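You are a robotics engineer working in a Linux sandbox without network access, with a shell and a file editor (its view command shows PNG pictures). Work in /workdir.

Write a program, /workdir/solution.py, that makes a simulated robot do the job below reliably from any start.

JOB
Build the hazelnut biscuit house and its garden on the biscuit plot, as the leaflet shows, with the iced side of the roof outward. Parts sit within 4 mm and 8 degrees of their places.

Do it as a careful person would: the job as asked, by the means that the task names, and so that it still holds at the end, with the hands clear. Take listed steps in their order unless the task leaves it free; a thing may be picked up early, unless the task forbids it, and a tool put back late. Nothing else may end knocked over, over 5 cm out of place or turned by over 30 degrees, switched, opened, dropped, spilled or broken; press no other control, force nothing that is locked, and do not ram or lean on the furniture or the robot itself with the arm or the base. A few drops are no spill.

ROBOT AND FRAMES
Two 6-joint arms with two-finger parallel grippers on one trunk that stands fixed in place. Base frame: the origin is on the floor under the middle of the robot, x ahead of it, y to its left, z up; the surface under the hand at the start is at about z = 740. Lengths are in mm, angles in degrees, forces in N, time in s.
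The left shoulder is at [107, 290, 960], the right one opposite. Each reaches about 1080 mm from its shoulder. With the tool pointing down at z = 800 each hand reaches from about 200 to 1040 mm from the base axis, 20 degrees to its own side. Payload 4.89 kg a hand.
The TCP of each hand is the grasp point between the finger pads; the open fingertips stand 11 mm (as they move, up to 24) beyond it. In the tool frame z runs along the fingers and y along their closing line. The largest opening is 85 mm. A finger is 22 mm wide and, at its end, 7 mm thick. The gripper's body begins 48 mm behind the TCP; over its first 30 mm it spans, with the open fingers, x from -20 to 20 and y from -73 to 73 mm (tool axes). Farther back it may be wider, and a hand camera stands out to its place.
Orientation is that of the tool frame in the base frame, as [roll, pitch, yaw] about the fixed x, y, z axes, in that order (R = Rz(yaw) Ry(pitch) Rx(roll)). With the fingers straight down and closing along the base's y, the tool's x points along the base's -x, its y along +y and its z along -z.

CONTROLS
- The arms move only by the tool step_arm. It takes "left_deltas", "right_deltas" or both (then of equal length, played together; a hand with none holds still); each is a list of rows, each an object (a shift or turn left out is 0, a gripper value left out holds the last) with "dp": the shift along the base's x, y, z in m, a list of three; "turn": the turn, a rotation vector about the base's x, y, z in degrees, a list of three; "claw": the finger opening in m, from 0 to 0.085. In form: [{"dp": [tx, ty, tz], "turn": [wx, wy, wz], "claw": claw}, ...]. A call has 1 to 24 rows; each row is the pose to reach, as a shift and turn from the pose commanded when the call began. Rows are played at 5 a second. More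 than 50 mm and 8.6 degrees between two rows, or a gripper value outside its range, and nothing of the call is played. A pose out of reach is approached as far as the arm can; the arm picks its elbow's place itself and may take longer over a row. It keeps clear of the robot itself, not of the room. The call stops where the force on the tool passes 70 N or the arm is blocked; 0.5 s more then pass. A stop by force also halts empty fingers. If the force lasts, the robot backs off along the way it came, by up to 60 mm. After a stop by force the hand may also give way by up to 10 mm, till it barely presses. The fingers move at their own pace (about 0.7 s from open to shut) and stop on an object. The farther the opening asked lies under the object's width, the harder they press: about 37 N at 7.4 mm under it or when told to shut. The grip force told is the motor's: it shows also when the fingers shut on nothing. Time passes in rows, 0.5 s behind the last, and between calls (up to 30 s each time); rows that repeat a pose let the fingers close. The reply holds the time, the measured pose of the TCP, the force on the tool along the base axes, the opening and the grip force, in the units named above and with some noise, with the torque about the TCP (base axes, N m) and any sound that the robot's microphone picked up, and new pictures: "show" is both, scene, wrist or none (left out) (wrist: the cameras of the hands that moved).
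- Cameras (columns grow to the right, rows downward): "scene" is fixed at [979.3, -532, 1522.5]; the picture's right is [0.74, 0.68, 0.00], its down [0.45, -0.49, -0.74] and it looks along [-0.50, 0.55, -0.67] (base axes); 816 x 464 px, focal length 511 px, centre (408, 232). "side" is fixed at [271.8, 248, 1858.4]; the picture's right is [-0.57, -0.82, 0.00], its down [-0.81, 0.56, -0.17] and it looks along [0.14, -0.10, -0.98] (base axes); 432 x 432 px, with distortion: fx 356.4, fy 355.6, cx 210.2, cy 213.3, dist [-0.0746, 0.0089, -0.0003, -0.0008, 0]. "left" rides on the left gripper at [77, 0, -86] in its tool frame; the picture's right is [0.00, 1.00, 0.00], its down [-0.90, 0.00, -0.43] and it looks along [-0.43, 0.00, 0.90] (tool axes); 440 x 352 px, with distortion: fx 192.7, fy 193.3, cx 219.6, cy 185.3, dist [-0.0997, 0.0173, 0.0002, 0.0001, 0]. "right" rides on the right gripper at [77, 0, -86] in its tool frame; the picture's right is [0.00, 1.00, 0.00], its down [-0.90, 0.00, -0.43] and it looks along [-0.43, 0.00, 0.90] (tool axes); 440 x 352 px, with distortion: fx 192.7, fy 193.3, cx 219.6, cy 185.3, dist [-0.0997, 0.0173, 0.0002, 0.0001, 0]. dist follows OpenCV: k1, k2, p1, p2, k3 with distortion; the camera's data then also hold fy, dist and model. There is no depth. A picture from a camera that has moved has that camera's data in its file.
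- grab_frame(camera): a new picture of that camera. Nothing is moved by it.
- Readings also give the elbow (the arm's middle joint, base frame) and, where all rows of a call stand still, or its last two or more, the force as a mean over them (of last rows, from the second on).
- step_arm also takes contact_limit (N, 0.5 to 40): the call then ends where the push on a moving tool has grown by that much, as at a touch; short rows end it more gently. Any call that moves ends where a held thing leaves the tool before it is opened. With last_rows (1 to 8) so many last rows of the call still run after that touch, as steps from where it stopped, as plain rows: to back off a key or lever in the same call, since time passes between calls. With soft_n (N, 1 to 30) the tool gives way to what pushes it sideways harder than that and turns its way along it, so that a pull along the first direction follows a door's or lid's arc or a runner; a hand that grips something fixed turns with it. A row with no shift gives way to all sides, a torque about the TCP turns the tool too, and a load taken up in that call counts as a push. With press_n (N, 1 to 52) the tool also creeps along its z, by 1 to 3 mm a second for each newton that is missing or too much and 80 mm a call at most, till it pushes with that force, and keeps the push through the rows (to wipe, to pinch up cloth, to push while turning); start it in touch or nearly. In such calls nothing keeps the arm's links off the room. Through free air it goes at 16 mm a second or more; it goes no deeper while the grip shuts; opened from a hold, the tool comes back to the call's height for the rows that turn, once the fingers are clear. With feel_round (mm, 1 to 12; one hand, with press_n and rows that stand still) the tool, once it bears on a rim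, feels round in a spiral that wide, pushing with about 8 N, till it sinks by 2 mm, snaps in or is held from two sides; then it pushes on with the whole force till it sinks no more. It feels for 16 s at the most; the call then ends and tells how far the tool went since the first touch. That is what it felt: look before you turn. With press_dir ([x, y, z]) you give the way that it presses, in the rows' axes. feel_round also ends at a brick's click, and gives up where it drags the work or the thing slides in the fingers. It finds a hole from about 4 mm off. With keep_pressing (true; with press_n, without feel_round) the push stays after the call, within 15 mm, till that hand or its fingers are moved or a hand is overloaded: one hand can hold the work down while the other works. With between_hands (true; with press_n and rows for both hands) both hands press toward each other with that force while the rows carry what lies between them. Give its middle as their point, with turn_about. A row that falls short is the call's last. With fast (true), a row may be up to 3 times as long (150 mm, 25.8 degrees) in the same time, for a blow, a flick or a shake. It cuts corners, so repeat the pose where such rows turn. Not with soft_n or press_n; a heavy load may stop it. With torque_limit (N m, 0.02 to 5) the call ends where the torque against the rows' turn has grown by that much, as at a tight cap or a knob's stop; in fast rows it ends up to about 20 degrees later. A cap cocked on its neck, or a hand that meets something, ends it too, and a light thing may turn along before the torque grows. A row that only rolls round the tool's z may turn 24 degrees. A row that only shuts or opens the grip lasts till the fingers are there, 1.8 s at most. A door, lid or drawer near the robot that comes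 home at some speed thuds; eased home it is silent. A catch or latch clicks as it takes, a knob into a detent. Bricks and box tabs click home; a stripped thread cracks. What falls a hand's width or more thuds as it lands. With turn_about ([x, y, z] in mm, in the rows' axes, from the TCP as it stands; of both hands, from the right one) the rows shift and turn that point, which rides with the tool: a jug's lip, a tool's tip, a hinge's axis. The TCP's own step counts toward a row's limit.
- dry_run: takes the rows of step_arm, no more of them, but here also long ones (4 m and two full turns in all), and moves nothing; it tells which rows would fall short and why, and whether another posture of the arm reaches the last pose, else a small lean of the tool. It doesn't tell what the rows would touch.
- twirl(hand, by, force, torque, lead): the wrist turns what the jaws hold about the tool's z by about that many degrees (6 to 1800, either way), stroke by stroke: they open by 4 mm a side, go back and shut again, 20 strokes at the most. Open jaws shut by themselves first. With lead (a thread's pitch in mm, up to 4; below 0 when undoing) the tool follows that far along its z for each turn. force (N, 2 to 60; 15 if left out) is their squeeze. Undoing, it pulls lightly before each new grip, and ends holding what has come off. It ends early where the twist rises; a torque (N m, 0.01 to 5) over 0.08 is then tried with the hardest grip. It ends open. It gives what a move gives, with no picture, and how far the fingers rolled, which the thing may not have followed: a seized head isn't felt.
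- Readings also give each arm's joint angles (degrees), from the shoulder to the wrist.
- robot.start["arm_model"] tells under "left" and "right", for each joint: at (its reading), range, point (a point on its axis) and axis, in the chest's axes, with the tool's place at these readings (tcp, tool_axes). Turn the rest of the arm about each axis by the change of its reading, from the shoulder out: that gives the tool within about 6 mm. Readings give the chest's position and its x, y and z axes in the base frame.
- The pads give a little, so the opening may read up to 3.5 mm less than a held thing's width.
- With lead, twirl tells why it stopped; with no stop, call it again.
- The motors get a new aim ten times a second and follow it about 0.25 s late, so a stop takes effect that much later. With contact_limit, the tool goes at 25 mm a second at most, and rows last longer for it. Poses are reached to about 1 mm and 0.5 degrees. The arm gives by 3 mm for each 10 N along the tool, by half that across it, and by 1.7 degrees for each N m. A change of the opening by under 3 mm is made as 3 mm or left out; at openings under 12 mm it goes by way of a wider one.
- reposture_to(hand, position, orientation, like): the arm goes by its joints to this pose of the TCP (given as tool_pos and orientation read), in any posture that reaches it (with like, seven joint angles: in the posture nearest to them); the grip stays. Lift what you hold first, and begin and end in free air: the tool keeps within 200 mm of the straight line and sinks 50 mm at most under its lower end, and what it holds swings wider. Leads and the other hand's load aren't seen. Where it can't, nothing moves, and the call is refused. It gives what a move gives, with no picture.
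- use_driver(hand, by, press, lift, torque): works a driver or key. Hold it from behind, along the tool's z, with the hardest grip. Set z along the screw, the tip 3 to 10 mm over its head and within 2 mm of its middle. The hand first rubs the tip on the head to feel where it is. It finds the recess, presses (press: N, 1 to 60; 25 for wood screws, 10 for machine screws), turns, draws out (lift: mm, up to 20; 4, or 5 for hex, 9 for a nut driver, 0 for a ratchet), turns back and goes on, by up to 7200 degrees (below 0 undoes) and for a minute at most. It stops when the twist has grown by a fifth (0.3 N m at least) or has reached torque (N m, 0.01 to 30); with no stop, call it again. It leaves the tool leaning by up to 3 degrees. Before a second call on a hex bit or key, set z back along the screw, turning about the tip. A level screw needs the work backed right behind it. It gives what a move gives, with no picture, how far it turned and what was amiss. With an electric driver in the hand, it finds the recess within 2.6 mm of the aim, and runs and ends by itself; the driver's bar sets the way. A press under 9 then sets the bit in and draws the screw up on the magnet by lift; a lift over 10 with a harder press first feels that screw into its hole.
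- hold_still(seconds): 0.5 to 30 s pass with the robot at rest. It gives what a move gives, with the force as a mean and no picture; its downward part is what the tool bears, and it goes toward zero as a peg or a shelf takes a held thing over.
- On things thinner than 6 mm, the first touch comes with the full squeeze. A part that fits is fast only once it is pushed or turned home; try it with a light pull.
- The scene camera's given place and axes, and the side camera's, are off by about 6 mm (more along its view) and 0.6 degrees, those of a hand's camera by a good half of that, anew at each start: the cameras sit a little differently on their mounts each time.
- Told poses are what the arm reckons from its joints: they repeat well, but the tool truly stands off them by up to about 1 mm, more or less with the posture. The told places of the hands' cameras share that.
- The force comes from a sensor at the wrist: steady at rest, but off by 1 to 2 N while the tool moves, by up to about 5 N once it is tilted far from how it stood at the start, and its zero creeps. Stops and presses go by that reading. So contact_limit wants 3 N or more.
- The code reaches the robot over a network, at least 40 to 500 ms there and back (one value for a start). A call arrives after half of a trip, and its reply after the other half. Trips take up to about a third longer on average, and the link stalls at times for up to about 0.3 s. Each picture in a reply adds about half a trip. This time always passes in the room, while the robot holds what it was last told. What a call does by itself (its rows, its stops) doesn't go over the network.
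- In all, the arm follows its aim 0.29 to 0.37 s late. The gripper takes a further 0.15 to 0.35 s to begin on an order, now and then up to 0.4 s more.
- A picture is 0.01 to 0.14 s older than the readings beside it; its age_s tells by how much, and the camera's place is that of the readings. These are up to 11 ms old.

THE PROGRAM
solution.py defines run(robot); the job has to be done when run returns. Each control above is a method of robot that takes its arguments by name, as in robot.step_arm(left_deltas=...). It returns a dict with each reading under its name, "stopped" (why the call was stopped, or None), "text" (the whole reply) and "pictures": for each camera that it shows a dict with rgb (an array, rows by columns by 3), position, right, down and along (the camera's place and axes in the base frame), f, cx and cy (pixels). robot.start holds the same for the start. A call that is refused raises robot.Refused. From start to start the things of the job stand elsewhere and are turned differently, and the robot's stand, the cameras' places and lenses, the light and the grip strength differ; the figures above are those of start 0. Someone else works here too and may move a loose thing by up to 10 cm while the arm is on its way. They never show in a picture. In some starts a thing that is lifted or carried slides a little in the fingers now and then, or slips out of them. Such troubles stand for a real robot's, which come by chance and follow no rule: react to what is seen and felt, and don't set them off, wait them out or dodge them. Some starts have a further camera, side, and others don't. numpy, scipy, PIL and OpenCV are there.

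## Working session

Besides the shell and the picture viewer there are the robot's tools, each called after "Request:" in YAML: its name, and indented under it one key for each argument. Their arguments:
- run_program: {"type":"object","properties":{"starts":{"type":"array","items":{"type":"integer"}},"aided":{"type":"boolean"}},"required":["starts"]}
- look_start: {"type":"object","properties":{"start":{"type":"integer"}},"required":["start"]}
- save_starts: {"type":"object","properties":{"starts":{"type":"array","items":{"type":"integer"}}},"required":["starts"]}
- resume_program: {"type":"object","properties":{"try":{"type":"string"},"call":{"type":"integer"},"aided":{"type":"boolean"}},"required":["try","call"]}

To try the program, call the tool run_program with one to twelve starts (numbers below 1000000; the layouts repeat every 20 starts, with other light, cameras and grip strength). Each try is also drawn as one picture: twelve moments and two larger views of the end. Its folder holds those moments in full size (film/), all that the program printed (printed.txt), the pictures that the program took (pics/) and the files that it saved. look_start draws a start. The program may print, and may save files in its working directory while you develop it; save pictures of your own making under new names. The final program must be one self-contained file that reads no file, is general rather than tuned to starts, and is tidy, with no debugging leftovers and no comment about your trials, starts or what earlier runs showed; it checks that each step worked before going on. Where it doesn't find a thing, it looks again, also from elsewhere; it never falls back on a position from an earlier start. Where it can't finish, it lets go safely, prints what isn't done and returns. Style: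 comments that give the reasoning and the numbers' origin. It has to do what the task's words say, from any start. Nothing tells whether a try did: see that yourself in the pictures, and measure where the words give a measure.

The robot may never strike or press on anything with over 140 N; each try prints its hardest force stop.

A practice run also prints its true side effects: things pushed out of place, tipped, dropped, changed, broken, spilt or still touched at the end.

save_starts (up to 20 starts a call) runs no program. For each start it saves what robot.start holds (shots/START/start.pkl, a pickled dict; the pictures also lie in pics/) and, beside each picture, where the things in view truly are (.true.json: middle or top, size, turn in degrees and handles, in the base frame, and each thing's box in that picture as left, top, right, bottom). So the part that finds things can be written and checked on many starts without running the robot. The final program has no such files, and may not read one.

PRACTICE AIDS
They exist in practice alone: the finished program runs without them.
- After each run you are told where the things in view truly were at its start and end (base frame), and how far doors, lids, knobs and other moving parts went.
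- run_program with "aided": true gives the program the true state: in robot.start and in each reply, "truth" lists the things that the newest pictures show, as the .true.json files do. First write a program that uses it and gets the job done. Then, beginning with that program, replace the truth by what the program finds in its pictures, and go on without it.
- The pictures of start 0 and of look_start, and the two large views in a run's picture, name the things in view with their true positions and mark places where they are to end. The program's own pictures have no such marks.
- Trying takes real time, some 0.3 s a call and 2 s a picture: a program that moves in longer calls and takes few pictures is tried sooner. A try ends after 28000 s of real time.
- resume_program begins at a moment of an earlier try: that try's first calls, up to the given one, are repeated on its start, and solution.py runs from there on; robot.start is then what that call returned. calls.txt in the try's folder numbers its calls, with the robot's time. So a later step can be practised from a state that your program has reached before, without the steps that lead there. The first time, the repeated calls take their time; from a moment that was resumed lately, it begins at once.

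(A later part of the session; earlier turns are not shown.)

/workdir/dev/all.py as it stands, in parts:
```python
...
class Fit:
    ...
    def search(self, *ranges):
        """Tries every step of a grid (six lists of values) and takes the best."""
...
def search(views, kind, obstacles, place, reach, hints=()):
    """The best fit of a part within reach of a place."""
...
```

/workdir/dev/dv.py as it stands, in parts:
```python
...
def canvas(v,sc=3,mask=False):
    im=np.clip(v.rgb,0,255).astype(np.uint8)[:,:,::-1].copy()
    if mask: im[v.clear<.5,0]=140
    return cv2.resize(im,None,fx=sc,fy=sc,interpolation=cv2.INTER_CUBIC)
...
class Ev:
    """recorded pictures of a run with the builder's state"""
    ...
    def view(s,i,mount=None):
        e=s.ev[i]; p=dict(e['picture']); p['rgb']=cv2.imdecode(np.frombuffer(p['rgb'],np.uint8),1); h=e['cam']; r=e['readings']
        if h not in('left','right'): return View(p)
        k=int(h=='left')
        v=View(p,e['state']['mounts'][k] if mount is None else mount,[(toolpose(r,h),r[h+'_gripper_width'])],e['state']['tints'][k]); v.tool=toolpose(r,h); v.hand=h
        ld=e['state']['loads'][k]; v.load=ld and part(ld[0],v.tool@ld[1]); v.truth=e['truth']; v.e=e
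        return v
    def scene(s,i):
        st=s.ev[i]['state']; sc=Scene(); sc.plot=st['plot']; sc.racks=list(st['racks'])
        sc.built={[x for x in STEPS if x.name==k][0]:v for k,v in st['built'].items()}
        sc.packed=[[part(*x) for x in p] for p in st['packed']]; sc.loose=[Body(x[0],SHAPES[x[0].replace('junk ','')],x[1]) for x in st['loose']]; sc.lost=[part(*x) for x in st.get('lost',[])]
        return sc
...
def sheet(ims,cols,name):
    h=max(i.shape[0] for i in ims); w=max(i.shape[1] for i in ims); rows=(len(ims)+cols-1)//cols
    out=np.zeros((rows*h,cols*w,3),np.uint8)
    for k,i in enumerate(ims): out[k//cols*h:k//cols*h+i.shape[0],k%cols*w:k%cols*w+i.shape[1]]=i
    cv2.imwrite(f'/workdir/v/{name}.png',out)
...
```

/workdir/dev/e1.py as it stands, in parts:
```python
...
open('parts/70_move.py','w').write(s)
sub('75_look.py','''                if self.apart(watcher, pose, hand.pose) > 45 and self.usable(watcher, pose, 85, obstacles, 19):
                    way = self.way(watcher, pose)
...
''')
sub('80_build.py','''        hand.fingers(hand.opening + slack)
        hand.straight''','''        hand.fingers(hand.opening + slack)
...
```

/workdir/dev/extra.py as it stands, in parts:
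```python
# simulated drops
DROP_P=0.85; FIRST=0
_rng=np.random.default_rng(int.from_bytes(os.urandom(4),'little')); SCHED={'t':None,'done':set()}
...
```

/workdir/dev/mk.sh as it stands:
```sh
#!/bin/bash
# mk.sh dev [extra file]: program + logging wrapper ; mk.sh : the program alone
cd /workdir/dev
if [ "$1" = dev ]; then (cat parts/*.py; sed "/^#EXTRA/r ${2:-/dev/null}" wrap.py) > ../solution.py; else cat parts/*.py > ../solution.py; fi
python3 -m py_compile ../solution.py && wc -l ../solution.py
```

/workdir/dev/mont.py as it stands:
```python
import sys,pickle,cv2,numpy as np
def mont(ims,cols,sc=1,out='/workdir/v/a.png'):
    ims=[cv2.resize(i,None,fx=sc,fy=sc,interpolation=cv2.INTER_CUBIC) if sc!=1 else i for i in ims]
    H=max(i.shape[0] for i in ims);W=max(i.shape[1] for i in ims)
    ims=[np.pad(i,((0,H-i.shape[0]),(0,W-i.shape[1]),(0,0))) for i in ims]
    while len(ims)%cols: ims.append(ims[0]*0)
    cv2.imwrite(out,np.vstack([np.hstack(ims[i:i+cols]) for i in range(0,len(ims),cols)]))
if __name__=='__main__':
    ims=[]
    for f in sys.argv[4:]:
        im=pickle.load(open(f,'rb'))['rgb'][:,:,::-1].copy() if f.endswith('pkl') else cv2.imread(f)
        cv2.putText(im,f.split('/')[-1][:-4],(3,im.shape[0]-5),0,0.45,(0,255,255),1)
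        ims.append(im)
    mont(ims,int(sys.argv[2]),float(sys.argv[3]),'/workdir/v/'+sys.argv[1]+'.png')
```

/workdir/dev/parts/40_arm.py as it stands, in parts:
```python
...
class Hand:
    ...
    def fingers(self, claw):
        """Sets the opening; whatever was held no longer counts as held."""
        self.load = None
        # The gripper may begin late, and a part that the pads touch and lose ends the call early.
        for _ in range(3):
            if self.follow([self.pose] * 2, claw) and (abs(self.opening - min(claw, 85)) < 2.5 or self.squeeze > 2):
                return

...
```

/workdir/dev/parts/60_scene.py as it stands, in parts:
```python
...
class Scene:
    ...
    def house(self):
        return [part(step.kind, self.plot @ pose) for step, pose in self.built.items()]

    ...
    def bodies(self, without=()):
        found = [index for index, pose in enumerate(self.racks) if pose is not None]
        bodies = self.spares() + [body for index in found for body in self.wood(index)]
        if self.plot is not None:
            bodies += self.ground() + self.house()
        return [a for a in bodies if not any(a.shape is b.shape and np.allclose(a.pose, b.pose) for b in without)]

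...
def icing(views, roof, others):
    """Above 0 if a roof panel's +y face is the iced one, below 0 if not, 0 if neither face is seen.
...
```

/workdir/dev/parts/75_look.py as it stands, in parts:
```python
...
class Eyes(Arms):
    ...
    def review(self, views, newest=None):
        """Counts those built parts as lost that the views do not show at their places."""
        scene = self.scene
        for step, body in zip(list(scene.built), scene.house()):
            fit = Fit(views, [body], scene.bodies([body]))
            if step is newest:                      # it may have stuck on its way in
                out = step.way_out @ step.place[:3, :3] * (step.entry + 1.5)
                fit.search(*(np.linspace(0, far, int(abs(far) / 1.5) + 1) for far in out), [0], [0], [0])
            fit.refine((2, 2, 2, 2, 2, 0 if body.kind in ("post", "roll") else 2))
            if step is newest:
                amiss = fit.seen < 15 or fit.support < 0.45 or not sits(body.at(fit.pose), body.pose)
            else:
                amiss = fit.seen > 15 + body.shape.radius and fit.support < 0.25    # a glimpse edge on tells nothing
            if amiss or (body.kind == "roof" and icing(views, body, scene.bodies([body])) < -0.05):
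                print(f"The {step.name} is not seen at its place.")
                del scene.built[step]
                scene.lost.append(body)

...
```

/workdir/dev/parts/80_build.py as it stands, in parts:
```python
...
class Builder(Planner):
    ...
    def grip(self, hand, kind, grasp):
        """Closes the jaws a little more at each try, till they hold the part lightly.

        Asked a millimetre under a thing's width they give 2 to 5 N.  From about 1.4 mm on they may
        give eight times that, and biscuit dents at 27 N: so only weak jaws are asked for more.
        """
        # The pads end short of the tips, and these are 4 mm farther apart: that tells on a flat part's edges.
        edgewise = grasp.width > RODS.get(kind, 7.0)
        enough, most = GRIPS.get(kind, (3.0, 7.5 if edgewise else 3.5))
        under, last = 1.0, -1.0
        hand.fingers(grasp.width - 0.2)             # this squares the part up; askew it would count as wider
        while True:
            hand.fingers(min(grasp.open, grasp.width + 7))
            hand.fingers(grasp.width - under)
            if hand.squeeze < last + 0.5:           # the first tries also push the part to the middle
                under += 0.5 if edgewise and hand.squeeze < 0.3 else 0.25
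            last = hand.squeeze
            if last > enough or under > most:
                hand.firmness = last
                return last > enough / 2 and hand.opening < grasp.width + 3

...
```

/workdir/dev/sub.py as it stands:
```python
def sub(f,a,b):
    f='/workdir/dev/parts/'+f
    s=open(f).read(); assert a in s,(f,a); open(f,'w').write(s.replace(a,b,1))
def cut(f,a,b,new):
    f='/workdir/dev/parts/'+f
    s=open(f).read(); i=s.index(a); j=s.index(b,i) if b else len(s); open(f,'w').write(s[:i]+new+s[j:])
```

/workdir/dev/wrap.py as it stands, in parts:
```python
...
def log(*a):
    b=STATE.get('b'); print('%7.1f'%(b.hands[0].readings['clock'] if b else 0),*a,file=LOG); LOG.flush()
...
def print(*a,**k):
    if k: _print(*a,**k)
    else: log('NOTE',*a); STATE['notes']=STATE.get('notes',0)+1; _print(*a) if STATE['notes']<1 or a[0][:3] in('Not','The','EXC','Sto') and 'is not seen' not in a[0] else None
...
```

Request:
run_program:
  starts: [400,402,404,406,407,410,412,416,417,418,419,421]

```text
start 400: the program ran to its end; ended at 1153 s after 617 calls; force stops 0; side effects: none; picture: runs/045_start400/film.png
truly, at the start (base frame, mm): biscuit plot middle [512.0, -42.0, 750.0], turned 179.0 degrees; biscuit wall middle [382.0, -300.0, 785.0], turned -87.0 degrees; window gable middle [637.0, -285.0, 808.0], turned -87.0 degrees; roof panel middle [535.0, -291.0, 796.0], turned 70.0 degrees; fir tree foot middle [578.0, 338.0, 775.0], turned -91.0 degrees; fir tree crown middle [629.0, 336.0, 786.0], turned -91.0 degrees; gate post middle [426.0, 371.0, 776.0], turned -91.0 degrees; biscuit wall middle [433.0, -297.0, 785.0], turned -87.0 degrees; doorway gable middle [586.0, -288.0, 808.0], turned -87.0 degrees; roof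 panel middle [484.0, -294.0, 796.0], turned 70.0 degrees; fir tree foot middle [576.0, 238.0, 775.0], turned -91.0 degrees; fir tree crown middle [627.0, 236.0, 786.0], turned -91.0 degrees; gate post middle [375.0, 373.0, 776.0], turned -91.0 degrees; biscuit fence middle [527.0, 339.0, 768.0], turned -91.0 degrees; biscuit fence middle [525.0, 239.0, 768.0], turned -91.0 degrees; biscuit fence middle [476.0, 340.0, 768.0], turned -91.0 degrees
truly, at the end (base frame, mm): biscuit plot middle [512.0, -42.0, 750.0], turned 179.0 degrees; biscuit wall middle [560.0, -57.0, 788.0], turned -91.0 degrees; window gable middle [512.0, -102.0, 820.0], turned -1.0 degrees; roof panel middle [551.0, -57.0, 847.0], turned 179.0 degrees; fir tree foot middle [623.0, -104.0, 779.0], turned 179.0 degrees; fir tree crown middle [398.0, -100.0, 798.0], turned -91.0 degrees; gate post middle [539.0, 58.0, 778.0], turned -92.0 degrees; biscuit wall middle [464.0, -56.0, 788.0], turned -91.0 degrees; doorway gable middle [514.0, -11.0, 820.0], turned -1.0 degrees; roof panel middle [474.0, -56.0, 847.0], turned -1.0 degrees; fir tree foot middle [398.0, -100.0, 779.0], turned 179.0 degrees; fir tree crown middle [623.0, -104.0, 798.0], turned -91.0 degrees; gate post middle [487.0, 59.0, 778.0], turned -91.0 degrees; biscuit fence middle [644.0, -8.0, 771.0], turned -91.0 degrees; biscuit fence middle [599.0, 56.0, 771.0], turned 179.0 degrees; biscuit fence middle [380.0, -4.0, 771.0], turned -91.0 degrees
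The house and its garden are built.

start 402: the program ran to its end; ended at 1005 s after 570 calls; force stops 0; side effects: none; picture: runs/045_start402/film.png
truly, at the start (base frame, mm): biscuit plot middle [635.0, -74.0, 750.0], turned 90.0 degrees; biscuit wall middle [469.0, -351.0, 785.0], turned -89.0 degrees; window gable middle [724.0, -347.0, 808.0], turned -89.0 degrees; roof panel middle [622.0, -349.0, 796.0], turned 68.0 degrees; fir tree foot middle [675.0, 285.0, 775.0], turned -90.0 degrees; fir tree crown middle [726.0, 285.0, 786.0], turned -90.0 degrees; gate post middle [522.0, 315.0, 776.0], turned -90.0 degrees; biscuit wall middle [520.0, -350.0, 785.0], turned -89.0 degrees; doorway gable middle [673.0, -348.0, 808.0], turned -89.0 degrees; roof panel middle [571.0, -349.0, 796.0], turned 68.0 degrees; fir tree foot middle [675.0, 185.0, 775.0], turned -90.0 degrees; fir tree crown middle [726.0, 185.0, 786.0], turned -90.0 degrees; gate post middle [471.0, 315.0, 776.0], turned -90.0 degrees; biscuit fence middle [624.0, 285.0, 768.0], turned -90.0 degrees; biscuit fence middle [624.0, 185.0, 768.0], turned -90.0 degrees; biscuit fence middle [573.0, 285.0, 768.0], turned -90.0 degrees
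truly, at the end (base frame, mm): biscuit plot middle [635.0, -74.0, 750.0], turned 90.0 degrees; biscuit wall middle [619.0, -121.0, 788.0], turned 0.0 degrees; window gable middle [572.0, -74.0, 820.0], turned -90.0 degrees; roof panel middle [619.0, -113.0, 847.0], turned 90.0 degrees; fir tree foot middle [574.0, -185.0, 779.0], turned -90.0 degrees; fir tree crown middle [575.0, -185.0, 798.0], turned 180.0 degrees; gate post middle [735.0, -101.0, 778.0], turned -90.0 degrees; biscuit wall middle [619.0, -25.0, 788.0], turned 0.0 degrees; doorway gable middle [665.0, -74.0, 820.0], turned -90.0 degrees; roof panel middle [619.0, -36.0, 847.0], turned -90.0 degrees; fir tree foot middle [576.0, 38.0, 779.0], turned -90.0 degrees; fir tree crown middle [577.0, 38.0, 798.0], turned 0.0 degrees; gate post middle [735.0, -49.0, 778.0], turned -90.0 degrees; biscuit fence middle [670.0, -206.0, 771.0], turned -1.0 degrees; biscuit fence middle [671.0, 59.0, 771.0], turned 0.0 degrees; biscuit fence middle [736.0, 11.0, 771.0], turned -91.0 degrees
The house and its garden are built.

start 404: the program ran to its end; ended at 1244 s after 714 calls; force stops 0; side effects: none; picture: runs/045_start404/film.png
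truly, at the start (base frame, mm): biscuit plot middle [536.0, -92.0, 750.0], turned -175.0 degrees; biscuit wall middle [380.0, -381.0, 785.0], turned -81.0 degrees; window gable middle [632.0, -342.0, 808.0], turned -81.0 degrees; roof panel middle [532.0, -358.0, 796.0], turned 76.0 degrees; fir tree foot middle [580.0, 286.0, 775.0], turned -92.0 degrees; fir tree crown middle [631.0, 284.0, 786.0], turned -92.0 degrees; gate post middle [429.0, 321.0, 776.0], turned -92.0 degrees; biscuit wall middle [431.0, -373.0, 785.0], turned -81.0 degrees; doorway gable middle [582.0, -350.0, 808.0], turned -81.0 degrees; roof panel middle [481.0, -365.0, 796.0], turned 76.0 degrees; fir tree foot middle [577.0, 186.0, 775.0], turned -92.0 degrees; fir tree crown middle [628.0, 184.0, 786.0], turned -92.0 degrees; gate post middle [378.0, 323.0, 776.0], turned -92.0 degrees; biscuit fence middle [529.0, 288.0, 768.0], turned -92.0 degrees; biscuit fence middle [526.0, 188.0, 768.0], turned -92.0 degrees; biscuit fence middle [478.0, 289.0, 768.0], turned -92.0 degrees
truly, at the end (base frame, mm): biscuit plot middle [536.0, -92.0, 750.0], turned -175.0 degrees; biscuit wall middle [586.0, -102.0, 788.0], turned -85.0 degrees; window gable middle [542.0, -153.0, 820.0], turned 4.0 degrees; roof panel middle [577.0, -103.0, 847.0], turned -175.0 degrees; fir tree foot middle [652.0, -142.0, 779.0], turned -175.0 degrees; fir tree crown middle [653.0, -142.0, 798.0], turned -85.0 degrees; gate post middle [553.0, 10.0, 778.0], turned -85.0 degrees; biscuit wall middle [490.0, -110.0, 788.0], turned -85.0 degrees; doorway gable middle [535.0, -60.0, 820.0], turned 5.0 degrees; roof panel middle [500.0, -110.0, 847.0], turned 5.0 degrees; fir tree foot middle [429.0, -161.0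, 779.0], turned -175.0 degrees; fir tree crown middle [430.0, -160.0, 798.0], turned -85.0 degrees; gate post middle [502.0, 6.0, 778.0], turned 103.0 degrees; biscuit fence middle [665.0, -46.0, 771.0], turned -85.0 degrees; biscuit fence middle [612.0, 14.0, 771.0], turned -175.0 degrees; biscuit fence middle [401.0, -68.0, 771.0], turned -85.0 degrees
The house and its garden are built.

start 406: the program ran to its end; ended at 895 s after 555 calls; force stops 0; side effects: none; picture: runs/045_start406/film.png
truly, at the start (base frame, mm): biscuit plot middle [497.0, 46.0, 750.0], turned -11.0 degrees; biscuit wall middle [371.0, -248.0, 785.0], turned -86.0 degrees; window gable middle [625.0, -231.0, 808.0], turned -86.0 degrees; roof panel middle [524.0, -238.0, 796.0], turned 71.0 degrees; fir tree foot middle [583.0, 387.0, 775.0], turned -94.0 degrees; fir tree crown middle [634.0, 383.0, 786.0], turned -94.0 degrees; gate post middle [432.0, 428.0, 776.0], turned -94.0 degrees; biscuit wall middle [422.0, -245.0, 785.0], turned -86.0 degrees; doorway gable middle [574.0, -234.0, 808.0], turned -86.0 degrees; roof panel middle [473.0, -241.0, 796.0], turned 71.0 degrees; fir tree foot middle [575.0, 287.0, 775.0], turned -94.0 degrees; fir tree crown middle [626.0, 283.0, 786.0], turned -94.0 degrees; gate post middle [382.0, 432.0, 776.0], turned -94.0 degrees; biscuit fence middle [532.0, 391.0, 768.0], turned -94.0 degrees; biscuit fence middle [525.0, 291.0, 768.0], turned -94.0 degrees; biscuit fence middle [481.0, 394.0, 768.0], turned -94.0 degrees
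truly, at the end (base frame, mm): biscuit plot middle [497.0, 46.0, 750.0], turned -11.0 degrees; biscuit wall middle [453.0, 70.0, 788.0], turned -101.0 degrees; window gable middle [508.0, 106.0, 820.0], turned -11.0 degrees; roof panel middle [537.0, 52.0, 847.0], turned 169.0 degrees; fir tree foot middle [398.0, 126.0, 779.0], turned -11.0 degrees; fir tree crown middle [398.0, 126.0, 798.0], turned -101.0 degrees; gate post middle [453.0, -47.0, 778.0], turned -101.0 degrees; biscuit wall middle [547.0, 51.0, 788.0], turned -101.0 degrees; doorway gable middle [490.0, 15.0, 820.0], turned -11.0 degrees; roof panel middle [461.0, 69.0, 847.0], turned -11.0 degrees; fir tree foot middle [619.0, 85.0, 779.0], turned -11.0 degrees; fir tree crown middle [619.0, 84.0, 798.0], turned -101.0 degrees; gate post middle [504.0, -56.0, 778.0], turned -101.0 degrees; biscuit fence middle [621.0, -12.0, 771.0], turned -101.0 degrees; biscuit fence middle [562.0, -68.0, 771.0], turned -11.0 degrees; biscuit fence middle [361.0, 37.0, 771.0], turned -101.0 degrees
The house and its garden are built.

start 407: the program ran to its end; ended at 947 s after 543 calls; force stops 0; side effects: none; picture: runs/045_start407/film.png
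truly, at the start (base frame, mm): biscuit plot middle [518.0, -85.0, 750.0], turned -15.0 degrees; biscuit wall middle [380.0, -462.0, 785.0], turned -72.0 degrees; window gable middle [622.0, -383.0, 808.0], turned -72.0 degrees; roof panel middle [525.0, -415.0, 796.0], turned 85.0 degrees; fir tree foot middle [575.0, 285.0, 775.0], turned -90.0 degrees; fir tree crown middle [626.0, 285.0, 786.0], turned -90.0 degrees; gate post middle [422.0, 315.0, 776.0], turned -90.0 degrees; biscuit wall middle [428.0, -446.0, 785.0], turned -72.0 degrees; doorway gable middle [574.0, -399.0, 808.0], turned -72.0 degrees; roof panel middle [477.0, -430.0, 796.0], turned 85.0 degrees; fir tree foot middle [575.0, 185.0, 775.0], turned -90.0 degrees; fir tree crown middle [626.0, 185.0, 786.0], turned -90.0 degrees; gate post middle [371.0, 315.0, 776.0], turned -90.0 degrees; biscuit fence middle [524.0, 285.0, 768.0], turned -90.0 degrees; biscuit fence middle [524.0, 185.0, 768.0], turned -90.0 degrees; biscuit fence middle [473.0, 285.0, 768.0], turned -90.0 degrees
truly, at the end (base frame, mm): biscuit plot middle [518.0, -85.0, 750.0], turned -15.0 degrees; biscuit wall middle [475.0, -58.0, 788.0], turned -105.0 degrees; window gable middle [532.0, -27.0, 820.0], turned -15.0 degrees; roof panel middle [483.0, -61.0, 847.0], turned -15.0 degrees; fir tree foot middle [426.0, 2.0, 779.0], turned -16.0 degrees; fir tree crown middle [426.0, 2.0, 798.0], turned -105.0 degrees; gate post middle [466.0, -174.0, 778.0], turned -105.0 degrees; biscuit wall middle [567.0, -84.0, 788.0], turned -105.0 degrees; doorway gable middle [508.0, -115.0, 820.0], turned -15.0 degrees; roof panel middle [557.0, -82.0, 847.0], turned 165.0 degrees; fir tree foot middle [642.0, -57.0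, 779.0], turned -15.0 degrees; fir tree crown middle [642.0, -56.0, 798.0], turned -105.0 degrees; gate post middle [517.0, -188.0, 778.0], turned -105.0 degrees; biscuit fence middle [636.0, -153.0, 771.0], turned -106.0 degrees; biscuit fence middle [575.0, -203.0, 771.0], turned -15.0 degrees; biscuit fence middle [381.0, -83.0, 771.0], turned -106.0 degrees
The house and its garden are built.

start 410: the program ran to its end; ended at 1016 s after 620 calls; force stops 0; side effects: none; picture: runs/045_start410/film.png
truly, at the start (base frame, mm): biscuit plot middle [481.0, -22.0, 750.0], turned -91.0 degrees; biscuit wall middle [371.0, -328.0, 785.0], turned -87.0 degrees; window gable middle [626.0, -316.0, 808.0], turned -87.0 degrees; roof panel middle [524.0, -321.0, 796.0], turned 70.0 degrees; fir tree foot middle [575.0, 335.0, 775.0], turned -90.0 degrees; fir tree crown middle [626.0, 335.0, 786.0], turned -90.0 degrees; gate post middle [422.0, 365.0, 776.0], turned -90.0 degrees; biscuit wall middle [422.0, -326.0, 785.0], turned -87.0 degrees; doorway gable middle [575.0, -319.0, 808.0], turned -87.0 degrees; roof panel middle [473.0, -323.0, 796.0], turned 70.0 degrees; fir tree foot middle [575.0, 235.0, 775.0], turned -90.0 degrees; fir tree crown middle [626.0, 235.0, 786.0], turned -90.0 degrees; gate post middle [371.0, 365.0, 776.0], turned -90.0 degrees; biscuit fence middle [524.0, 335.0, 768.0], turned -90.0 degrees; biscuit fence middle [524.0, 235.0, 768.0], turned -90.0 degrees; biscuit fence middle [473.0, 335.0, 768.0], turned -90.0 degrees
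truly, at the end (base frame, mm): biscuit plot middle [481.0, -22.0, 750.0], turned -91.0 degrees; biscuit wall middle [497.0, 26.0, 788.0], turned -1.0 degrees; window gable middle [542.0, -22.0, 820.0], turned -91.0 degrees; roof panel middle [497.0, -60.0, 847.0], turned 89.0 degrees; fir tree foot middle [543.0, 89.0, 779.0], turned -91.0 degrees; fir tree crown middle [542.0, 88.0, 798.0], turned -1.0 degrees; gate post middle [380.0, -47.0, 778.0], turned -136.0 degrees; biscuit wall middle [496.0, -70.0, 788.0], turned -1.0 degrees; doorway gable middle [450.0, -20.0, 820.0], turned -90.0 degrees; roof panel middle [496.0, 17.0, 847.0], turned -91.0 degrees; fir tree foot middle [539.0, -135.0, 779.0], turned -90.0 degrees; fir tree crown middle [539.0, -136.0, 798.0], turned 0.0 degrees; gate post middle [382.0, 5.0, 778.0], turned -136.0 degrees; biscuit fence middle [382.0, 64.0, 771.0], turned -91.0 degrees; biscuit fence middle [380.0, -106.0, 771.0], turned -91.0 degrees; biscuit fence middle [448.0, 110.0, 771.0], turned -1.0 degrees
The house and its garden are built.

start 412: the program ran to its end; ended at 1297 s after 781 calls; force stops 0; side effects: none; picture: runs/045_start412/film.png
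truly, at the start (base frame, mm): biscuit plot middle [667.0, -44.0, 750.0], turned 177.0 degrees; biscuit wall middle [518.0, -385.0, 785.0], turned -87.0 degrees; window gable middle [772.0, -370.0, 808.0], turned -87.0 degrees; roof panel middle [670.0, -376.0, 796.0], turned 70.0 degrees; fir tree foot middle [725.0, 285.0, 775.0], turned -90.0 degrees; fir tree crown middle [776.0, 285.0, 786.0], turned -90.0 degrees; gate post middle [572.0, 315.0, 776.0], turned -90.0 degrees; biscuit wall middle [569.0, -382.0, 785.0], turned -87.0 degrees; doorway gable middle [721.0, -373.0, 808.0], turned -87.0 degrees; roof panel middle [619.0, -379.0, 796.0], turned 70.0 degrees; fir tree foot middle [725.0, 185.0, 775.0], turned -90.0 degrees; fir tree crown middle [776.0, 185.0, 786.0], turned -90.0 degrees; gate post middle [521.0, 315.0, 776.0], turned -90.0 degrees; biscuit fence middle [674.0, 285.0, 768.0], turned -90.0 degrees; biscuit fence middle [674.0, 185.0, 768.0], turned -90.0 degrees; biscuit fence middle [623.0, 285.0, 768.0], turned -90.0 degrees
truly, at the end (base frame, mm): biscuit plot middle [667.0, -44.0, 750.0], turned 177.0 degrees; biscuit wall middle [715.0, -61.0, 788.0], turned -93.0 degrees; window gable middle [665.0, -105.0, 820.0], turned -3.0 degrees; roof panel middle [706.0, -61.0, 847.0], turned 177.0 degrees; fir tree foot middle [776.0, -110.0, 779.0], turned -3.0 degrees; fir tree crown middle [553.0, -98.0, 798.0], turned -93.0 degrees; gate post middle [698.0, 54.0, 778.0], turned -92.0 degrees; biscuit wall middle [619.0, -56.0, 788.0], turned -93.0 degrees; doorway gable middle [670.0, -13.0, 820.0], turned -3.0 degrees; roof panel middle [630.0, -56.0, 847.0], turned -3.0 degrees; fir tree foot middle [553.0, -98.0, 779.0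], turned 177.0 degrees; fir tree crown middle [776.0, -109.0, 798.0], turned -93.0 degrees; gate post middle [646.0, 57.0, 778.0], turned -92.0 degrees; biscuit fence middle [801.0, -17.0, 771.0], turned -93.0 degrees; biscuit fence middle [757.0, 51.0, 771.0], turned -3.0 degrees; biscuit fence middle [537.0, -3.0, 771.0], turned -93.0 degrees
The house and its garden are built.

start 416: the program ran to its end; ended at 1159 s after 711 calls; force stops 0; side effects: none; picture: runs/045_start416/film.png
truly, at the start (base frame, mm): biscuit plot middle [613.0, 38.0, 750.0], turned -86.0 degrees; biscuit wall middle [421.0, -248.0, 785.0], turned -90.0 degrees; window gable middle [676.0, -248.0, 808.0], turned -90.0 degrees; roof panel middle [574.0, -248.0, 796.0], turned 67.0 degrees; fir tree foot middle [625.0, 386.0, 775.0], turned -90.0 degrees; fir tree crown middle [676.0, 386.0, 786.0], turned -90.0 degrees; gate post middle [472.0, 415.0, 776.0], turned -90.0 degrees; biscuit wall middle [472.0, -248.0, 785.0], turned -90.0 degrees; doorway gable middle [625.0, -248.0, 808.0], turned -90.0 degrees; roof panel middle [523.0, -248.0, 796.0], turned 67.0 degrees; fir tree foot middle [626.0, 286.0, 775.0], turned -90.0 degrees; fir tree crown middle [677.0, 286.0, 786.0], turned -90.0 degrees; gate post middle [421.0, 415.0, 776.0], turned -90.0 degrees; biscuit fence middle [574.0, 386.0, 768.0], turned -90.0 degrees; biscuit fence middle [575.0, 286.0, 768.0], turned -90.0 degrees; biscuit fence middle [523.0, 385.0, 768.0], turned -90.0 degrees
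truly, at the end (base frame, mm): biscuit plot middle [614.0, 38.0, 750.0], turned -86.0 degrees; biscuit wall middle [624.0, 87.0, 788.0], turned -175.0 degrees; window gable middle [674.0, 44.0, 820.0], turned -85.0 degrees; roof panel middle [624.0, 78.0, 847.0], turned -85.0 degrees; fir tree foot middle [665.0, 154.0, 779.0], turned -86.0 degrees; fir tree crown middle [664.0, 154.0, 798.0], turned -175.0 degrees; gate post middle [512.0, 56.0, 778.0], turned -131.0 degrees; biscuit wall middle [632.0, -8.0, 788.0], turned -175.0 degrees; doorway gable middle [582.0, 36.0, 820.0], turned -85.0 degrees; roof panel middle [631.0, 2.0, 847.0], turned 95.0 degrees; fir tree foot middle [682.0, -69.0, 779.0], turned -85.0 degrees; fir tree crown middle [682.0, -69.0, 798.0], turned -175.0 degrees; gate post middle [516.0, 4.0, 778.0], turned -176.0 degrees; biscuit fence middle [569.0, 167.0, 771.0], turned -176.0 degrees; biscuit fence middle [589.0, -97.0, 771.0], turned -176.0 degrees; biscuit fence middle [507.0, 116.0, 771.0], turned -85.0 degrees
The house and its garden are built.

start 417: the program ran to its end; ended at 891 s after 549 calls; force stops 0; side effects: none; picture: runs/045_start417/film.png
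truly, at the start (base frame, mm): biscuit plot middle [589.0, 93.0, 750.0], turned -89.0 degrees; biscuit wall middle [474.0, -192.0, 785.0], turned -92.0 degrees; window gable middle [728.0, -199.0, 808.0], turned -92.0 degrees; roof panel middle [626.0, -196.0, 796.0], turned 65.0 degrees; fir tree foot middle [675.0, 435.0, 775.0], turned -90.0 degrees; fir tree crown middle [726.0, 435.0, 786.0], turned -90.0 degrees; gate post middle [522.0, 465.0, 776.0], turned -90.0 degrees; biscuit wall middle [525.0, -193.0, 785.0], turned -92.0 degrees; doorway gable middle [677.0, -197.0, 808.0], turned -92.0 degrees; roof panel middle [575.0, -195.0, 796.0], turned 65.0 degrees; fir tree foot middle [675.0, 335.0, 775.0], turned -90.0 degrees; fir tree crown middle [726.0, 335.0, 786.0], turned -90.0 degrees; gate post middle [471.0, 465.0, 776.0], turned -90.0 degrees; biscuit fence middle [624.0, 435.0, 768.0], turned -90.0 degrees; biscuit fence middle [624.0, 335.0, 768.0], turned -90.0 degrees; biscuit fence middle [573.0, 435.0, 768.0], turned -90.0 degrees
truly, at the end (base frame, mm): biscuit plot middle [589.0, 93.0, 750.0], turned -89.0 degrees; biscuit wall middle [603.0, 142.0, 788.0], turned -179.0 degrees; window gable middle [649.0, 95.0, 820.0], turned -89.0 degrees; roof panel middle [603.0, 133.0, 847.0], turned -89.0 degrees; fir tree foot middle [646.0, 206.0, 779.0], turned -89.0 degrees; fir tree crown middle [645.0, 207.0, 798.0], turned -179.0 degrees; gate post middle [489.0, 64.0, 778.0], turned -89.0 degrees; biscuit wall middle [604.0, 46.0, 788.0], turned -179.0 degrees; doorway gable middle [558.0, 94.0, 820.0], turned -89.0 degrees; roof panel middle [605.0, 56.0, 847.0], turned 91.0 degrees; fir tree foot middle [651.0, -19.0, 779.0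], turned -89.0 degrees; fir tree crown middle [651.0, -19.0, 798.0], turned -179.0 degrees; gate post middle [488.0, 116.0, 778.0], turned -88.0 degrees; biscuit fence middle [487.0, 176.0, 771.0], turned -89.0 degrees; biscuit fence middle [490.0, 5.0, 771.0], turned -89.0 degrees; biscuit fence middle [551.0, 224.0, 771.0], turned -179.0 degrees
The house and its garden are built.

start 418: the program ran to its end; ended at 1150 s after 613 calls; force stops 0; side effects: none; picture: runs/045_start418/film.png
truly, at the start (base frame, mm): biscuit plot middle [489.0, 23.0, 750.0], turned 88.0 degrees; biscuit wall middle [432.0, -260.0, 785.0], turned -91.0 degrees; window gable middle [687.0, -262.0, 808.0], turned -91.0 degrees; roof panel middle [585.0, -261.0, 796.0], turned 66.0 degrees; fir tree foot middle [625.0, 385.0, 775.0], turned -90.0 degrees; fir tree crown middle [676.0, 385.0, 786.0], turned -90.0 degrees; gate post middle [472.0, 415.0, 776.0], turned -90.0 degrees; biscuit wall middle [483.0, -261.0, 785.0], turned -91.0 degrees; doorway gable middle [636.0, -262.0, 808.0], turned -91.0 degrees; roof panel middle [534.0, -261.0, 796.0], turned 66.0 degrees; fir tree foot middle [625.0, 285.0, 775.0], turned -90.0 degrees; fir tree crown middle [676.0, 285.0, 786.0], turned -90.0 degrees; gate post middle [421.0, 415.0, 776.0], turned -90.0 degrees; biscuit fence middle [574.0, 385.0, 768.0], turned -90.0 degrees; biscuit fence middle [574.0, 285.0, 768.0], turned -90.0 degrees; biscuit fence middle [523.0, 385.0, 768.0], turned -90.0 degrees
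truly, at the end (base frame, mm): biscuit plot middle [489.0, 23.0, 750.0], turned 88.0 degrees; biscuit wall middle [473.0, -24.0, 788.0], turned -2.0 degrees; window gable middle [429.0, 25.0, 820.0], turned -91.0 degrees; roof panel middle [475.0, 62.0, 847.0], turned -92.0 degrees; fir tree foot middle [426.0, -87.0, 779.0], turned -92.0 degrees; fir tree crown middle [426.0, -88.0, 798.0], turned 178.0 degrees; gate post middle [589.0, -6.0, 778.0], turned -91.0 degrees; biscuit wall middle [476.0, 72.0, 788.0], turned -2.0 degrees; doorway gable middle [521.0, 22.0, 820.0], turned -92.0 degrees; roof panel middle [474.0, -15.0, 847.0], turned 88.0 degrees; fir tree foot middle [432.0, 136.0, 779.0], turned -92.0 degrees; fir tree crown middle [431.0, 136.0, 798.0], turned -2.0 degrees; gate post middle [590.0, 46.0, 778.0], turned -92.0 degrees; biscuit fence middle [587.0, -65.0, 771.0], turned -92.0 degrees; biscuit fence middle [592.0, 105.0, 771.0], turned -92.0 degrees; biscuit fence middle [527.0, 154.0, 771.0], turned -2.0 degrees
The house and its garden are built.

start 419: the program ran to its end; ended at 994 s after 610 calls; force stops 0; side effects: none; picture: runs/045_start419/film.png
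truly, at the start (base frame, mm): biscuit plot middle [601.0, -24.0, 750.0], turned -89.0 degrees; biscuit wall middle [433.0, -372.0, 785.0], turned -73.0 degrees; window gable middle [677.0, -298.0, 808.0], turned -73.0 degrees; roof panel middle [580.0, -328.0, 796.0], turned 84.0 degrees; fir tree foot middle [625.0, 335.0, 775.0], turned -90.0 degrees; fir tree crown middle [676.0, 335.0, 786.0], turned -90.0 degrees; gate post middle [472.0, 365.0, 776.0], turned -90.0 degrees; biscuit wall middle [482.0, -357.0, 785.0], turned -73.0 degrees; doorway gable middle [629.0, -313.0, 808.0], turned -73.0 degrees; roof panel middle [531.0, -343.0, 796.0], turned 84.0 degrees; fir tree foot middle [625.0, 235.0, 775.0], turned -90.0 degrees; fir tree crown middle [676.0, 235.0, 786.0], turned -90.0 degrees; gate post middle [421.0, 365.0, 776.0], turned -90.0 degrees; biscuit fence middle [574.0, 335.0, 768.0], turned -90.0 degrees; biscuit fence middle [574.0, 235.0, 768.0], turned -90.0 degrees; biscuit fence middle [523.0, 335.0, 768.0], turned -90.0 degrees
truly, at the end (base frame, mm): biscuit plot middle [601.0, -24.0, 750.0], turned -89.0 degrees; biscuit wall middle [615.0, 24.0, 788.0], turned 0.0 degrees; window gable middle [661.0, -22.0, 820.0], turned -89.0 degrees; roof panel middle [614.0, 16.0, 847.0], turned -90.0 degrees; fir tree foot middle [660.0, 89.0, 779.0], turned -89.0 degrees; fir tree crown middle [660.0, 89.0, 798.0], turned -179.0 degrees; gate post middle [501.0, 0.0, 778.0], turned -134.0 degrees; biscuit wall middle [617.0, -72.0, 788.0], turned 0.0 degrees; doorway gable middle [569.0, -23.0, 820.0], turned -89.0 degrees; roof panel middle [616.0, -61.0, 847.0], turned 90.0 degrees; fir tree foot middle [664.0, -135.0, 779.0], turned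 -89.0 degrees; fir tree crown middle [664.0, -135.0, 798.0], turned -179.0 degrees; gate post middle [502.0, -52.0, 778.0], turned -134.0 degrees; biscuit fence middle [564.0, 107.0, 771.0], turned -179.0 degrees; biscuit fence middle [569.0, -157.0, 771.0], turned -179.0 degrees; biscuit fence middle [501.0, 59.0, 771.0], turned -89.0 degrees
The house and its garden are built.

start 421: the program ran to its end; ended at 1108 s after 712 calls; force stops 0; side effects: none; picture: runs/045_start421/film.png
truly, at the start (base frame, mm): biscuit plot middle [471.0, 86.0, 750.0], turned -96.0 degrees; biscuit wall middle [328.0, -214.0, 785.0], turned -96.0 degrees; window gable middle [582.0, -240.0, 808.0], turned -96.0 degrees; roof panel middle [480.0, -230.0, 796.0], turned 61.0 degrees; fir tree foot middle [525.0, 435.0, 775.0], turned -90.0 degrees; fir tree crown middle [576.0, 435.0, 786.0], turned -90.0 degrees; gate post middle [372.0, 465.0, 776.0], turned -90.0 degrees; biscuit wall middle [379.0, -219.0, 785.0], turned -96.0 degrees; doorway gable middle [531.0, -235.0, 808.0], turned -96.0 degrees; roof panel middle [430.0, -225.0, 796.0], turned 61.0 degrees; fir tree foot middle [525.0, 335.0, 775.0], turned -90.0 degrees; fir tree crown middle [576.0, 335.0, 786.0], turned -90.0 degrees; gate post middle [321.0, 465.0, 776.0], turned -90.0 degrees; biscuit fence middle [474.0, 435.0, 768.0], turned -90.0 degrees; biscuit fence middle [474.0, 335.0, 768.0], turned -90.0 degrees; biscuit fence middle [423.0, 435.0, 768.0], turned -90.0 degrees
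truly, at the end (base frame, mm): biscuit plot middle [471.0, 86.0, 750.0], turned -96.0 degrees; biscuit wall middle [490.0, 133.0, 788.0], turned 174.0 degrees; window gable middle [532.0, 81.0, 820.0], turned -96.0 degrees; roof panel middle [489.0, 124.0, 847.0], turned -96.0 degrees; fir tree foot middle [541.0, 191.0, 779.0], turned -95.0 degrees; fir tree crown middle [541.0, 192.0, 798.0], turned -5.0 degrees; gate post middle [374.0, 122.0, 778.0], turned -95.0 degrees; biscuit wall middle [481.0, 37.0, 788.0], turned 174.0 degrees; doorway gable middle [440.0, 90.0, 820.0], turned -96.0 degrees; roof panel middle [481.0, 48.0, 847.0], turned 84.0 degrees; fir tree foot middle [520.0, -31.0, 779.0], turned -95.0 degrees; fir tree crown middle [519.0, -31.0, 798.0], turned -5.0 degrees; gate post middle [369.0, 70.0, 778.0], turned 129.0 degrees; biscuit fence middle [450.0, 221.0, 771.0], turned -6.0 degrees; biscuit fence middle [363.0, 11.0, 771.0], turned -95.0 degrees; biscuit fence middle [424.0, -43.0, 771.0], turned 175.0 degrees
The house and its garden are built.
```

```bash
cd /workdir/dev; python notes.py '045*' | grep -v ":$" | cut -c1-260; cd /workdir; python - <<'E'
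import re,glob,collections
C=collections.defaultdict(lambda:[0,0])
for f in sorted(glob.glob('/workdir/runs/045_*/log.txt')):
    step='';seq=[];mx=0
    for l in open(f):
        m=re.search(r'===== (.*)',l)
        if m: step=m.group(1)
        m=re.search(r' w (\S+) (\S+)',l)
        if m: mx=max(mx,float(m.group(2)))
        if 'grip/fingers' in l: seq.append((float(m.group(1)),float(m.group(2))))
        elif seq:
            if seq[0][0]<13:
                for k,(w,s) in enumerate(seq[0:3:2]):
                    c=C[k]; c[1]+=1; c[0]+=s>10
                    if s>10: print(f.split('/')[-2],step,seq)
            if 'roll' in step or 'chim' in step:
                if max(s for w,s in seq)>7: print('ROD',f.split('/')[-2],step,seq)
            seq=[]
    print(f.split('/')[-2][-3:],mx,end='; ')
print(dict(C))
E
```

```text
045_start400
1047 right gate post: The house and its garden are built
045_start402
928 right gate post: The house and its garden are built
045_start404
1014 right gate post: SLIP F129(z754 y0.3) Rl12.0/0., The house and its garden are built
045_start406
827 right gate post: The house and its garden are built
045_start407
870 right gate post: The house and its garden are built
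045_start410
311 left roof panel: The left roof panel AMISS F60(z846 y0.7)
943 right gate post: The house and its garden are built
045_start412
1218 right gate post: The house and its garden are built
045_start416
1050 right gate post: The house and its garden are built
045_start417
829 right gate post: The house and its garden are built
045_start418
361 left roof panel: The left roof panel AMISS F58(z846 y0.7)
1069 right gate post: The house and its garden are built
045_start419
288 left roof panel: The left roof panel AMISS F55(z846 y0.7)
921 right gate post: The house and its garden are built
045_start421
1025 right gate post: The house and its garden are built
045_start400 left roof panel [(7.5, 0.2), (14.3, 0.0), (6.8, 21.0)]
400 23.8; 402 7.4; 404 25.0; 406 7.1; 407 6.2; 410 6.7; 412 18.1; 416 22.3; 417 5.2; 045_start418 right wall [(7.2, 0.1), (14.4, 0.0), (6.8, 23.8)]
418 24.7; 419 5.5; 045_start421 left wall [(7.1, 0.4), (14.3, 0.0), (6.8, 21.3)]
045_start421 right fir foot [(7.8, 1.6), (14.3, 0.0), (6.8, 21.5)]
421 23.8; {0: [0, 218], 1: [4, 218]}
```

```bash
cd /workdir/dev; for s in 410 418 419; do grep -B9 "left roof panel is not seen" /workdir/runs/045_start$s/log.txt | head -10 | sed -E "s/\[ +/[/g; s/ +/ /g; s/dp \[[^]]*\] //" | grep -E "picture|roof|icing" | cut -c1-170; done; grep -B14 "left roof panel is not seen" /workdir/runs/042_start308/log.txt | sed -E "s/\[ +/[/g; s/ +/ /g; s/dp \[[^]]*\] //" | grep -E "picture|roof|icing" | cut -c1-170; sed -n '/^def icing/,$p' parts/60_scene.py
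```

```text
 358.2 #224 picture 50 right build/close_views/views/view
 358.2 fit ['work', 'build', 'review'] roof 1 step [0.09 -0.69 -0.92 -0.4 -0.18 0.11] sup 0.69 seen 171
 358.2 icing -0.1
 358.2 NOTE The left roof panel is not seen at its place.
 411.0 #220 picture 48 right build/close_views/views/view
 411.0 fit ['work', 'build', 'review'] roof 1 step [-1.42 -1.27 -0.84 -0.49 -0.24 0.01] sup 0.71 seen 160
 411.0 icing -0.0623149394347241
 411.0 NOTE The left roof panel is not seen at its place.
 333.1 #210 picture 45 right build/close_views/views/view
 333.1 fit ['work', 'build', 'review'] roof 1 step [-1. -1.33 -1.39 -0.42 0.07 -0.16] sup 0.71 seen 168
 333.1 icing -0.07861507128309572
 333.1 NOTE The left roof panel is not seen at its place.
 641.9 #386 picture 81 left build/close_views/views/view
 644.0 #389 picture 82 left build/close_views/views/view
 644.0 fit ['work', 'build', 'review'] roof 1 step [-0.07 0.43 0.37 -1.02 0.59 0. ] sup 0.49 seen 70
 644.0 icing -0.07421981004070557
 644.0 NOTE The left roof panel is not seen at its place.
def icing(views, roof, others):
    """Above 0 if a roof panel's +y face is the iced one, below 0 if not, 0 if neither face is seen.

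    The wavy lines cover a fifth to a third of the iced face; the other has only a few specks.
    """
    evidence = 0.0
    for side in (1, -1):
        flat = grid(span(60, 1.5), span(42, 1.5))
        flat = flat[SHAPES["roof"].outline_distance(flat) < -4]
        points = carry(roof.pose, np.c_[flat[:, 0], np.full(len(flat), 3.6 * side), flat[:, 1]])
        light = []
        for view in views:
            sight = points - view.pose[:3, 3]
            depth, pixels = np.linalg.norm(sight, axis=1), view.project(points)
            seen = (unit(sight) @ roof.pose[:3, 1] * side < -0.25) & (lookup(view.clear, pixels) > 0.9)
            for lift in (0, 5):             # with a margin, lest a neighbour's edge count as icing
                rays = unit(sight - (0, 0, lift))
                seen &= first_hits(others, view.pose[:3, 3], rays)[0] > depth
            light.append(lookup(view.hues()[2], pixels[seen]))
        light = np.concatenate(light)
        if len(light) > 500:
            evidence += side * np.clip(np.mean(light > np.percentile(light, 25) + 0.5) - 0.1, -0.1, 0.15)
    return evidence
```

```bash
cd /workdir/dev; cat > t.py <<'E'
from dv import *
ims=[]
for r,js in (('045_start410',(49,50,56)),('045_start419',(44,45,51)),('042_start308',(81,82,88))):
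    E=Ev(r)
    for j in js:
        im=canvas(E.view(j),1); cv2.putText(im,r[-3:]+' %d'%j,(5,18),0,.55,(0,0,255),2); ims.append(im[:260])
sheet(ims,3,'a')
E
python t.py; grep -h "icing" /workdir/runs/04[0-5]_*/log.txt | awk '{printf "%.2f\n",$3}' | sort -n | uniq -c | awk '{printf "%s:%s ",$2,$1}'
```

```text
-0.25:11 -0.24:15 -0.23:23 -0.22:5 -0.21:2 -0.20:5 -0.19:2 -0.15:32 -0.14:4 -0.13:2 -0.10:1 -0.08:1 -0.07:1 -0.06:1 -0.04:2 -0.03:2 -0.02:1 0.00:435 0.02:3 0.03:1 0.04:13 0.05:38 0.06:74 0.07:77 0.08:80 0.09:111 0.10:117 0.11:93 0.12:86 0.13:76 0.14:56 0.15:142 0.20:1 0.25:2 
```

View /workdir/v/a.png

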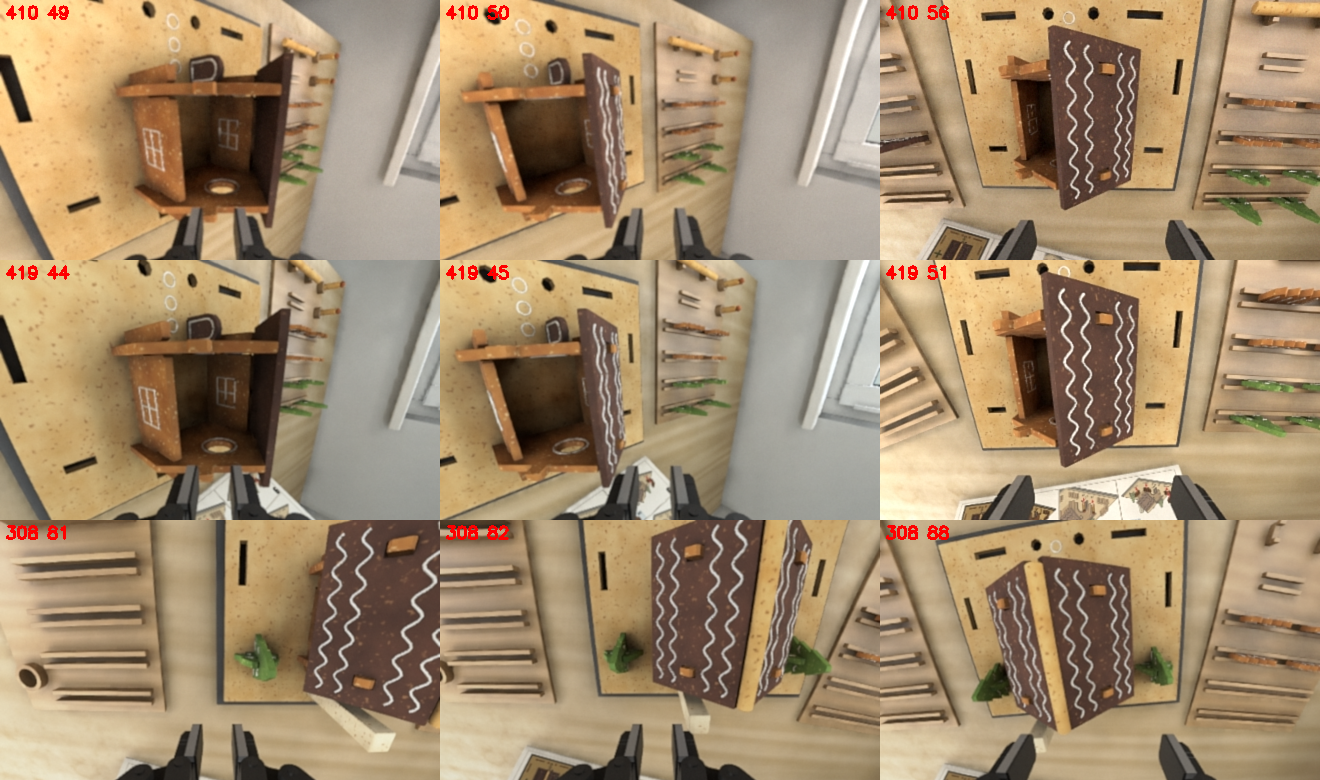

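```bash
cd /workdir/dev; cat > t.py <<'E'
from sub import *
sub('60_scene.py','def icing(views, roof, others):','def icing(views, roof, others, facing=0.25):')
sub('60_scene.py','''    The wavy lines cover a fifth to a third of the iced face; the other has only a few specks.
''','''    The wavy lines cover a fifth to a third of the iced face; the other has only a few specks.
    `facing` is the least cosine between the line of sight and a face's normal, as grazing views blur them.
''')
sub('60_scene.py','* side < -0.25) &','* side < -facing) &')
sub('75_look.py','icing(views, body, scene.bodies([body])) < -0.05):','icing(views, body, scene.bodies([body]), 0.45) < -0.05):')
sub('80_build.py','''        hand.fingers(grasp.width - 0.2)             # this squares the part up; askew it would count as wider
''','''        hand.fingers(grasp.width - 0.65)            # this squares the part up; askew it would count as wider
''')
E
python t.py; grep -n "icing" wrap.py; cat > t.py <<'E'
from dv import *
from collections import Counter
for r in ('045_start410','045_start419','042_start308','045_start418','045_start404'):
    E=Ev(r); ev=E.ev; out=[];fl=[]
    groups=[];g=[]
    for j,e in enumerate(ev):
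        key=(e['step'],tuple(e['by'][-4:]))
        if 'build' in e['by'] and 'close_views' in e['by'] and 'seize' not in e['by'] or 'check' in e['by']:
            if g and ev[g[-1]]['step']==e['step'] and g[-1]==j-1 and ('check' in e['by'])==('check' in ev[g[-1]]['by']): g.append(j)
            else: g=[j]; groups.append(g)
    for g in groups:
        sc=E.scene(g[-1]); vs=[E.view(j) for j in g]
        for b in sc.house():
            if b.kind=='roof':
                o=sc.bodies([b]); out.append(round(icing(vs,b,o,0.45),2))
    print(r,sorted(Counter(out).items()))
E
python t.py
```

```text
46:_icing=icing
47:def icing(*a):
48:    r=_icing(*a); log('  icing',r); return r
045_start410 [(0.0, 10), (np.float64(0.05), 1), (np.float64(0.06), 5), (np.float64(0.07), 3), (np.float64(0.08), 2), (np.float64(0.09), 1), (np.float64(0.1), 1), (np.float64(0.11), 1), (np.float64(0.12), 3), (np.float64(0.13), 2)]
045_start419 [(0.0, 12), (np.float64(0.04), 1), (np.float64(0.06), 4), (np.float64(0.07), 2), (np.float64(0.08), 1), (np.float64(0.09), 3), (np.float64(0.1), 1), (np.float64(0.11), 1), (np.float64(0.12), 4)]
042_start308 [(0.0, 10), (np.float64(0.06), 2), (np.float64(0.07), 1), (np.float64(0.08), 5), (np.float64(0.09), 5), (np.float64(0.1), 4), (np.float64(0.13), 1), (np.float64(0.14), 1)]
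045_start418 [(0.0, 11), (np.float64(0.06), 3), (np.float64(0.07), 2), (np.float64(0.08), 4), (np.float64(0.09), 1), (np.float64(0.1), 3), (np.float64(0.11), 1), (np.float64(0.12), 4)]
045_start404 [(0.0, 10), (np.float64(0.05), 1), (np.float64(0.06), 6), (np.float64(0.07), 3), (np.float64(0.08), 2), (np.float64(0.09), 2), (np.float64(0.1), 1), (np.float64(0.11), 2), (np.float64(0.12), 2)]
```

```bash
cd /workdir/dev; sed -i 's/^DROP_P=0.85/DROP_P=0.55/' extra.py; ./mk.sh dev extra.py
```

```text
2675 ../solution.py
```

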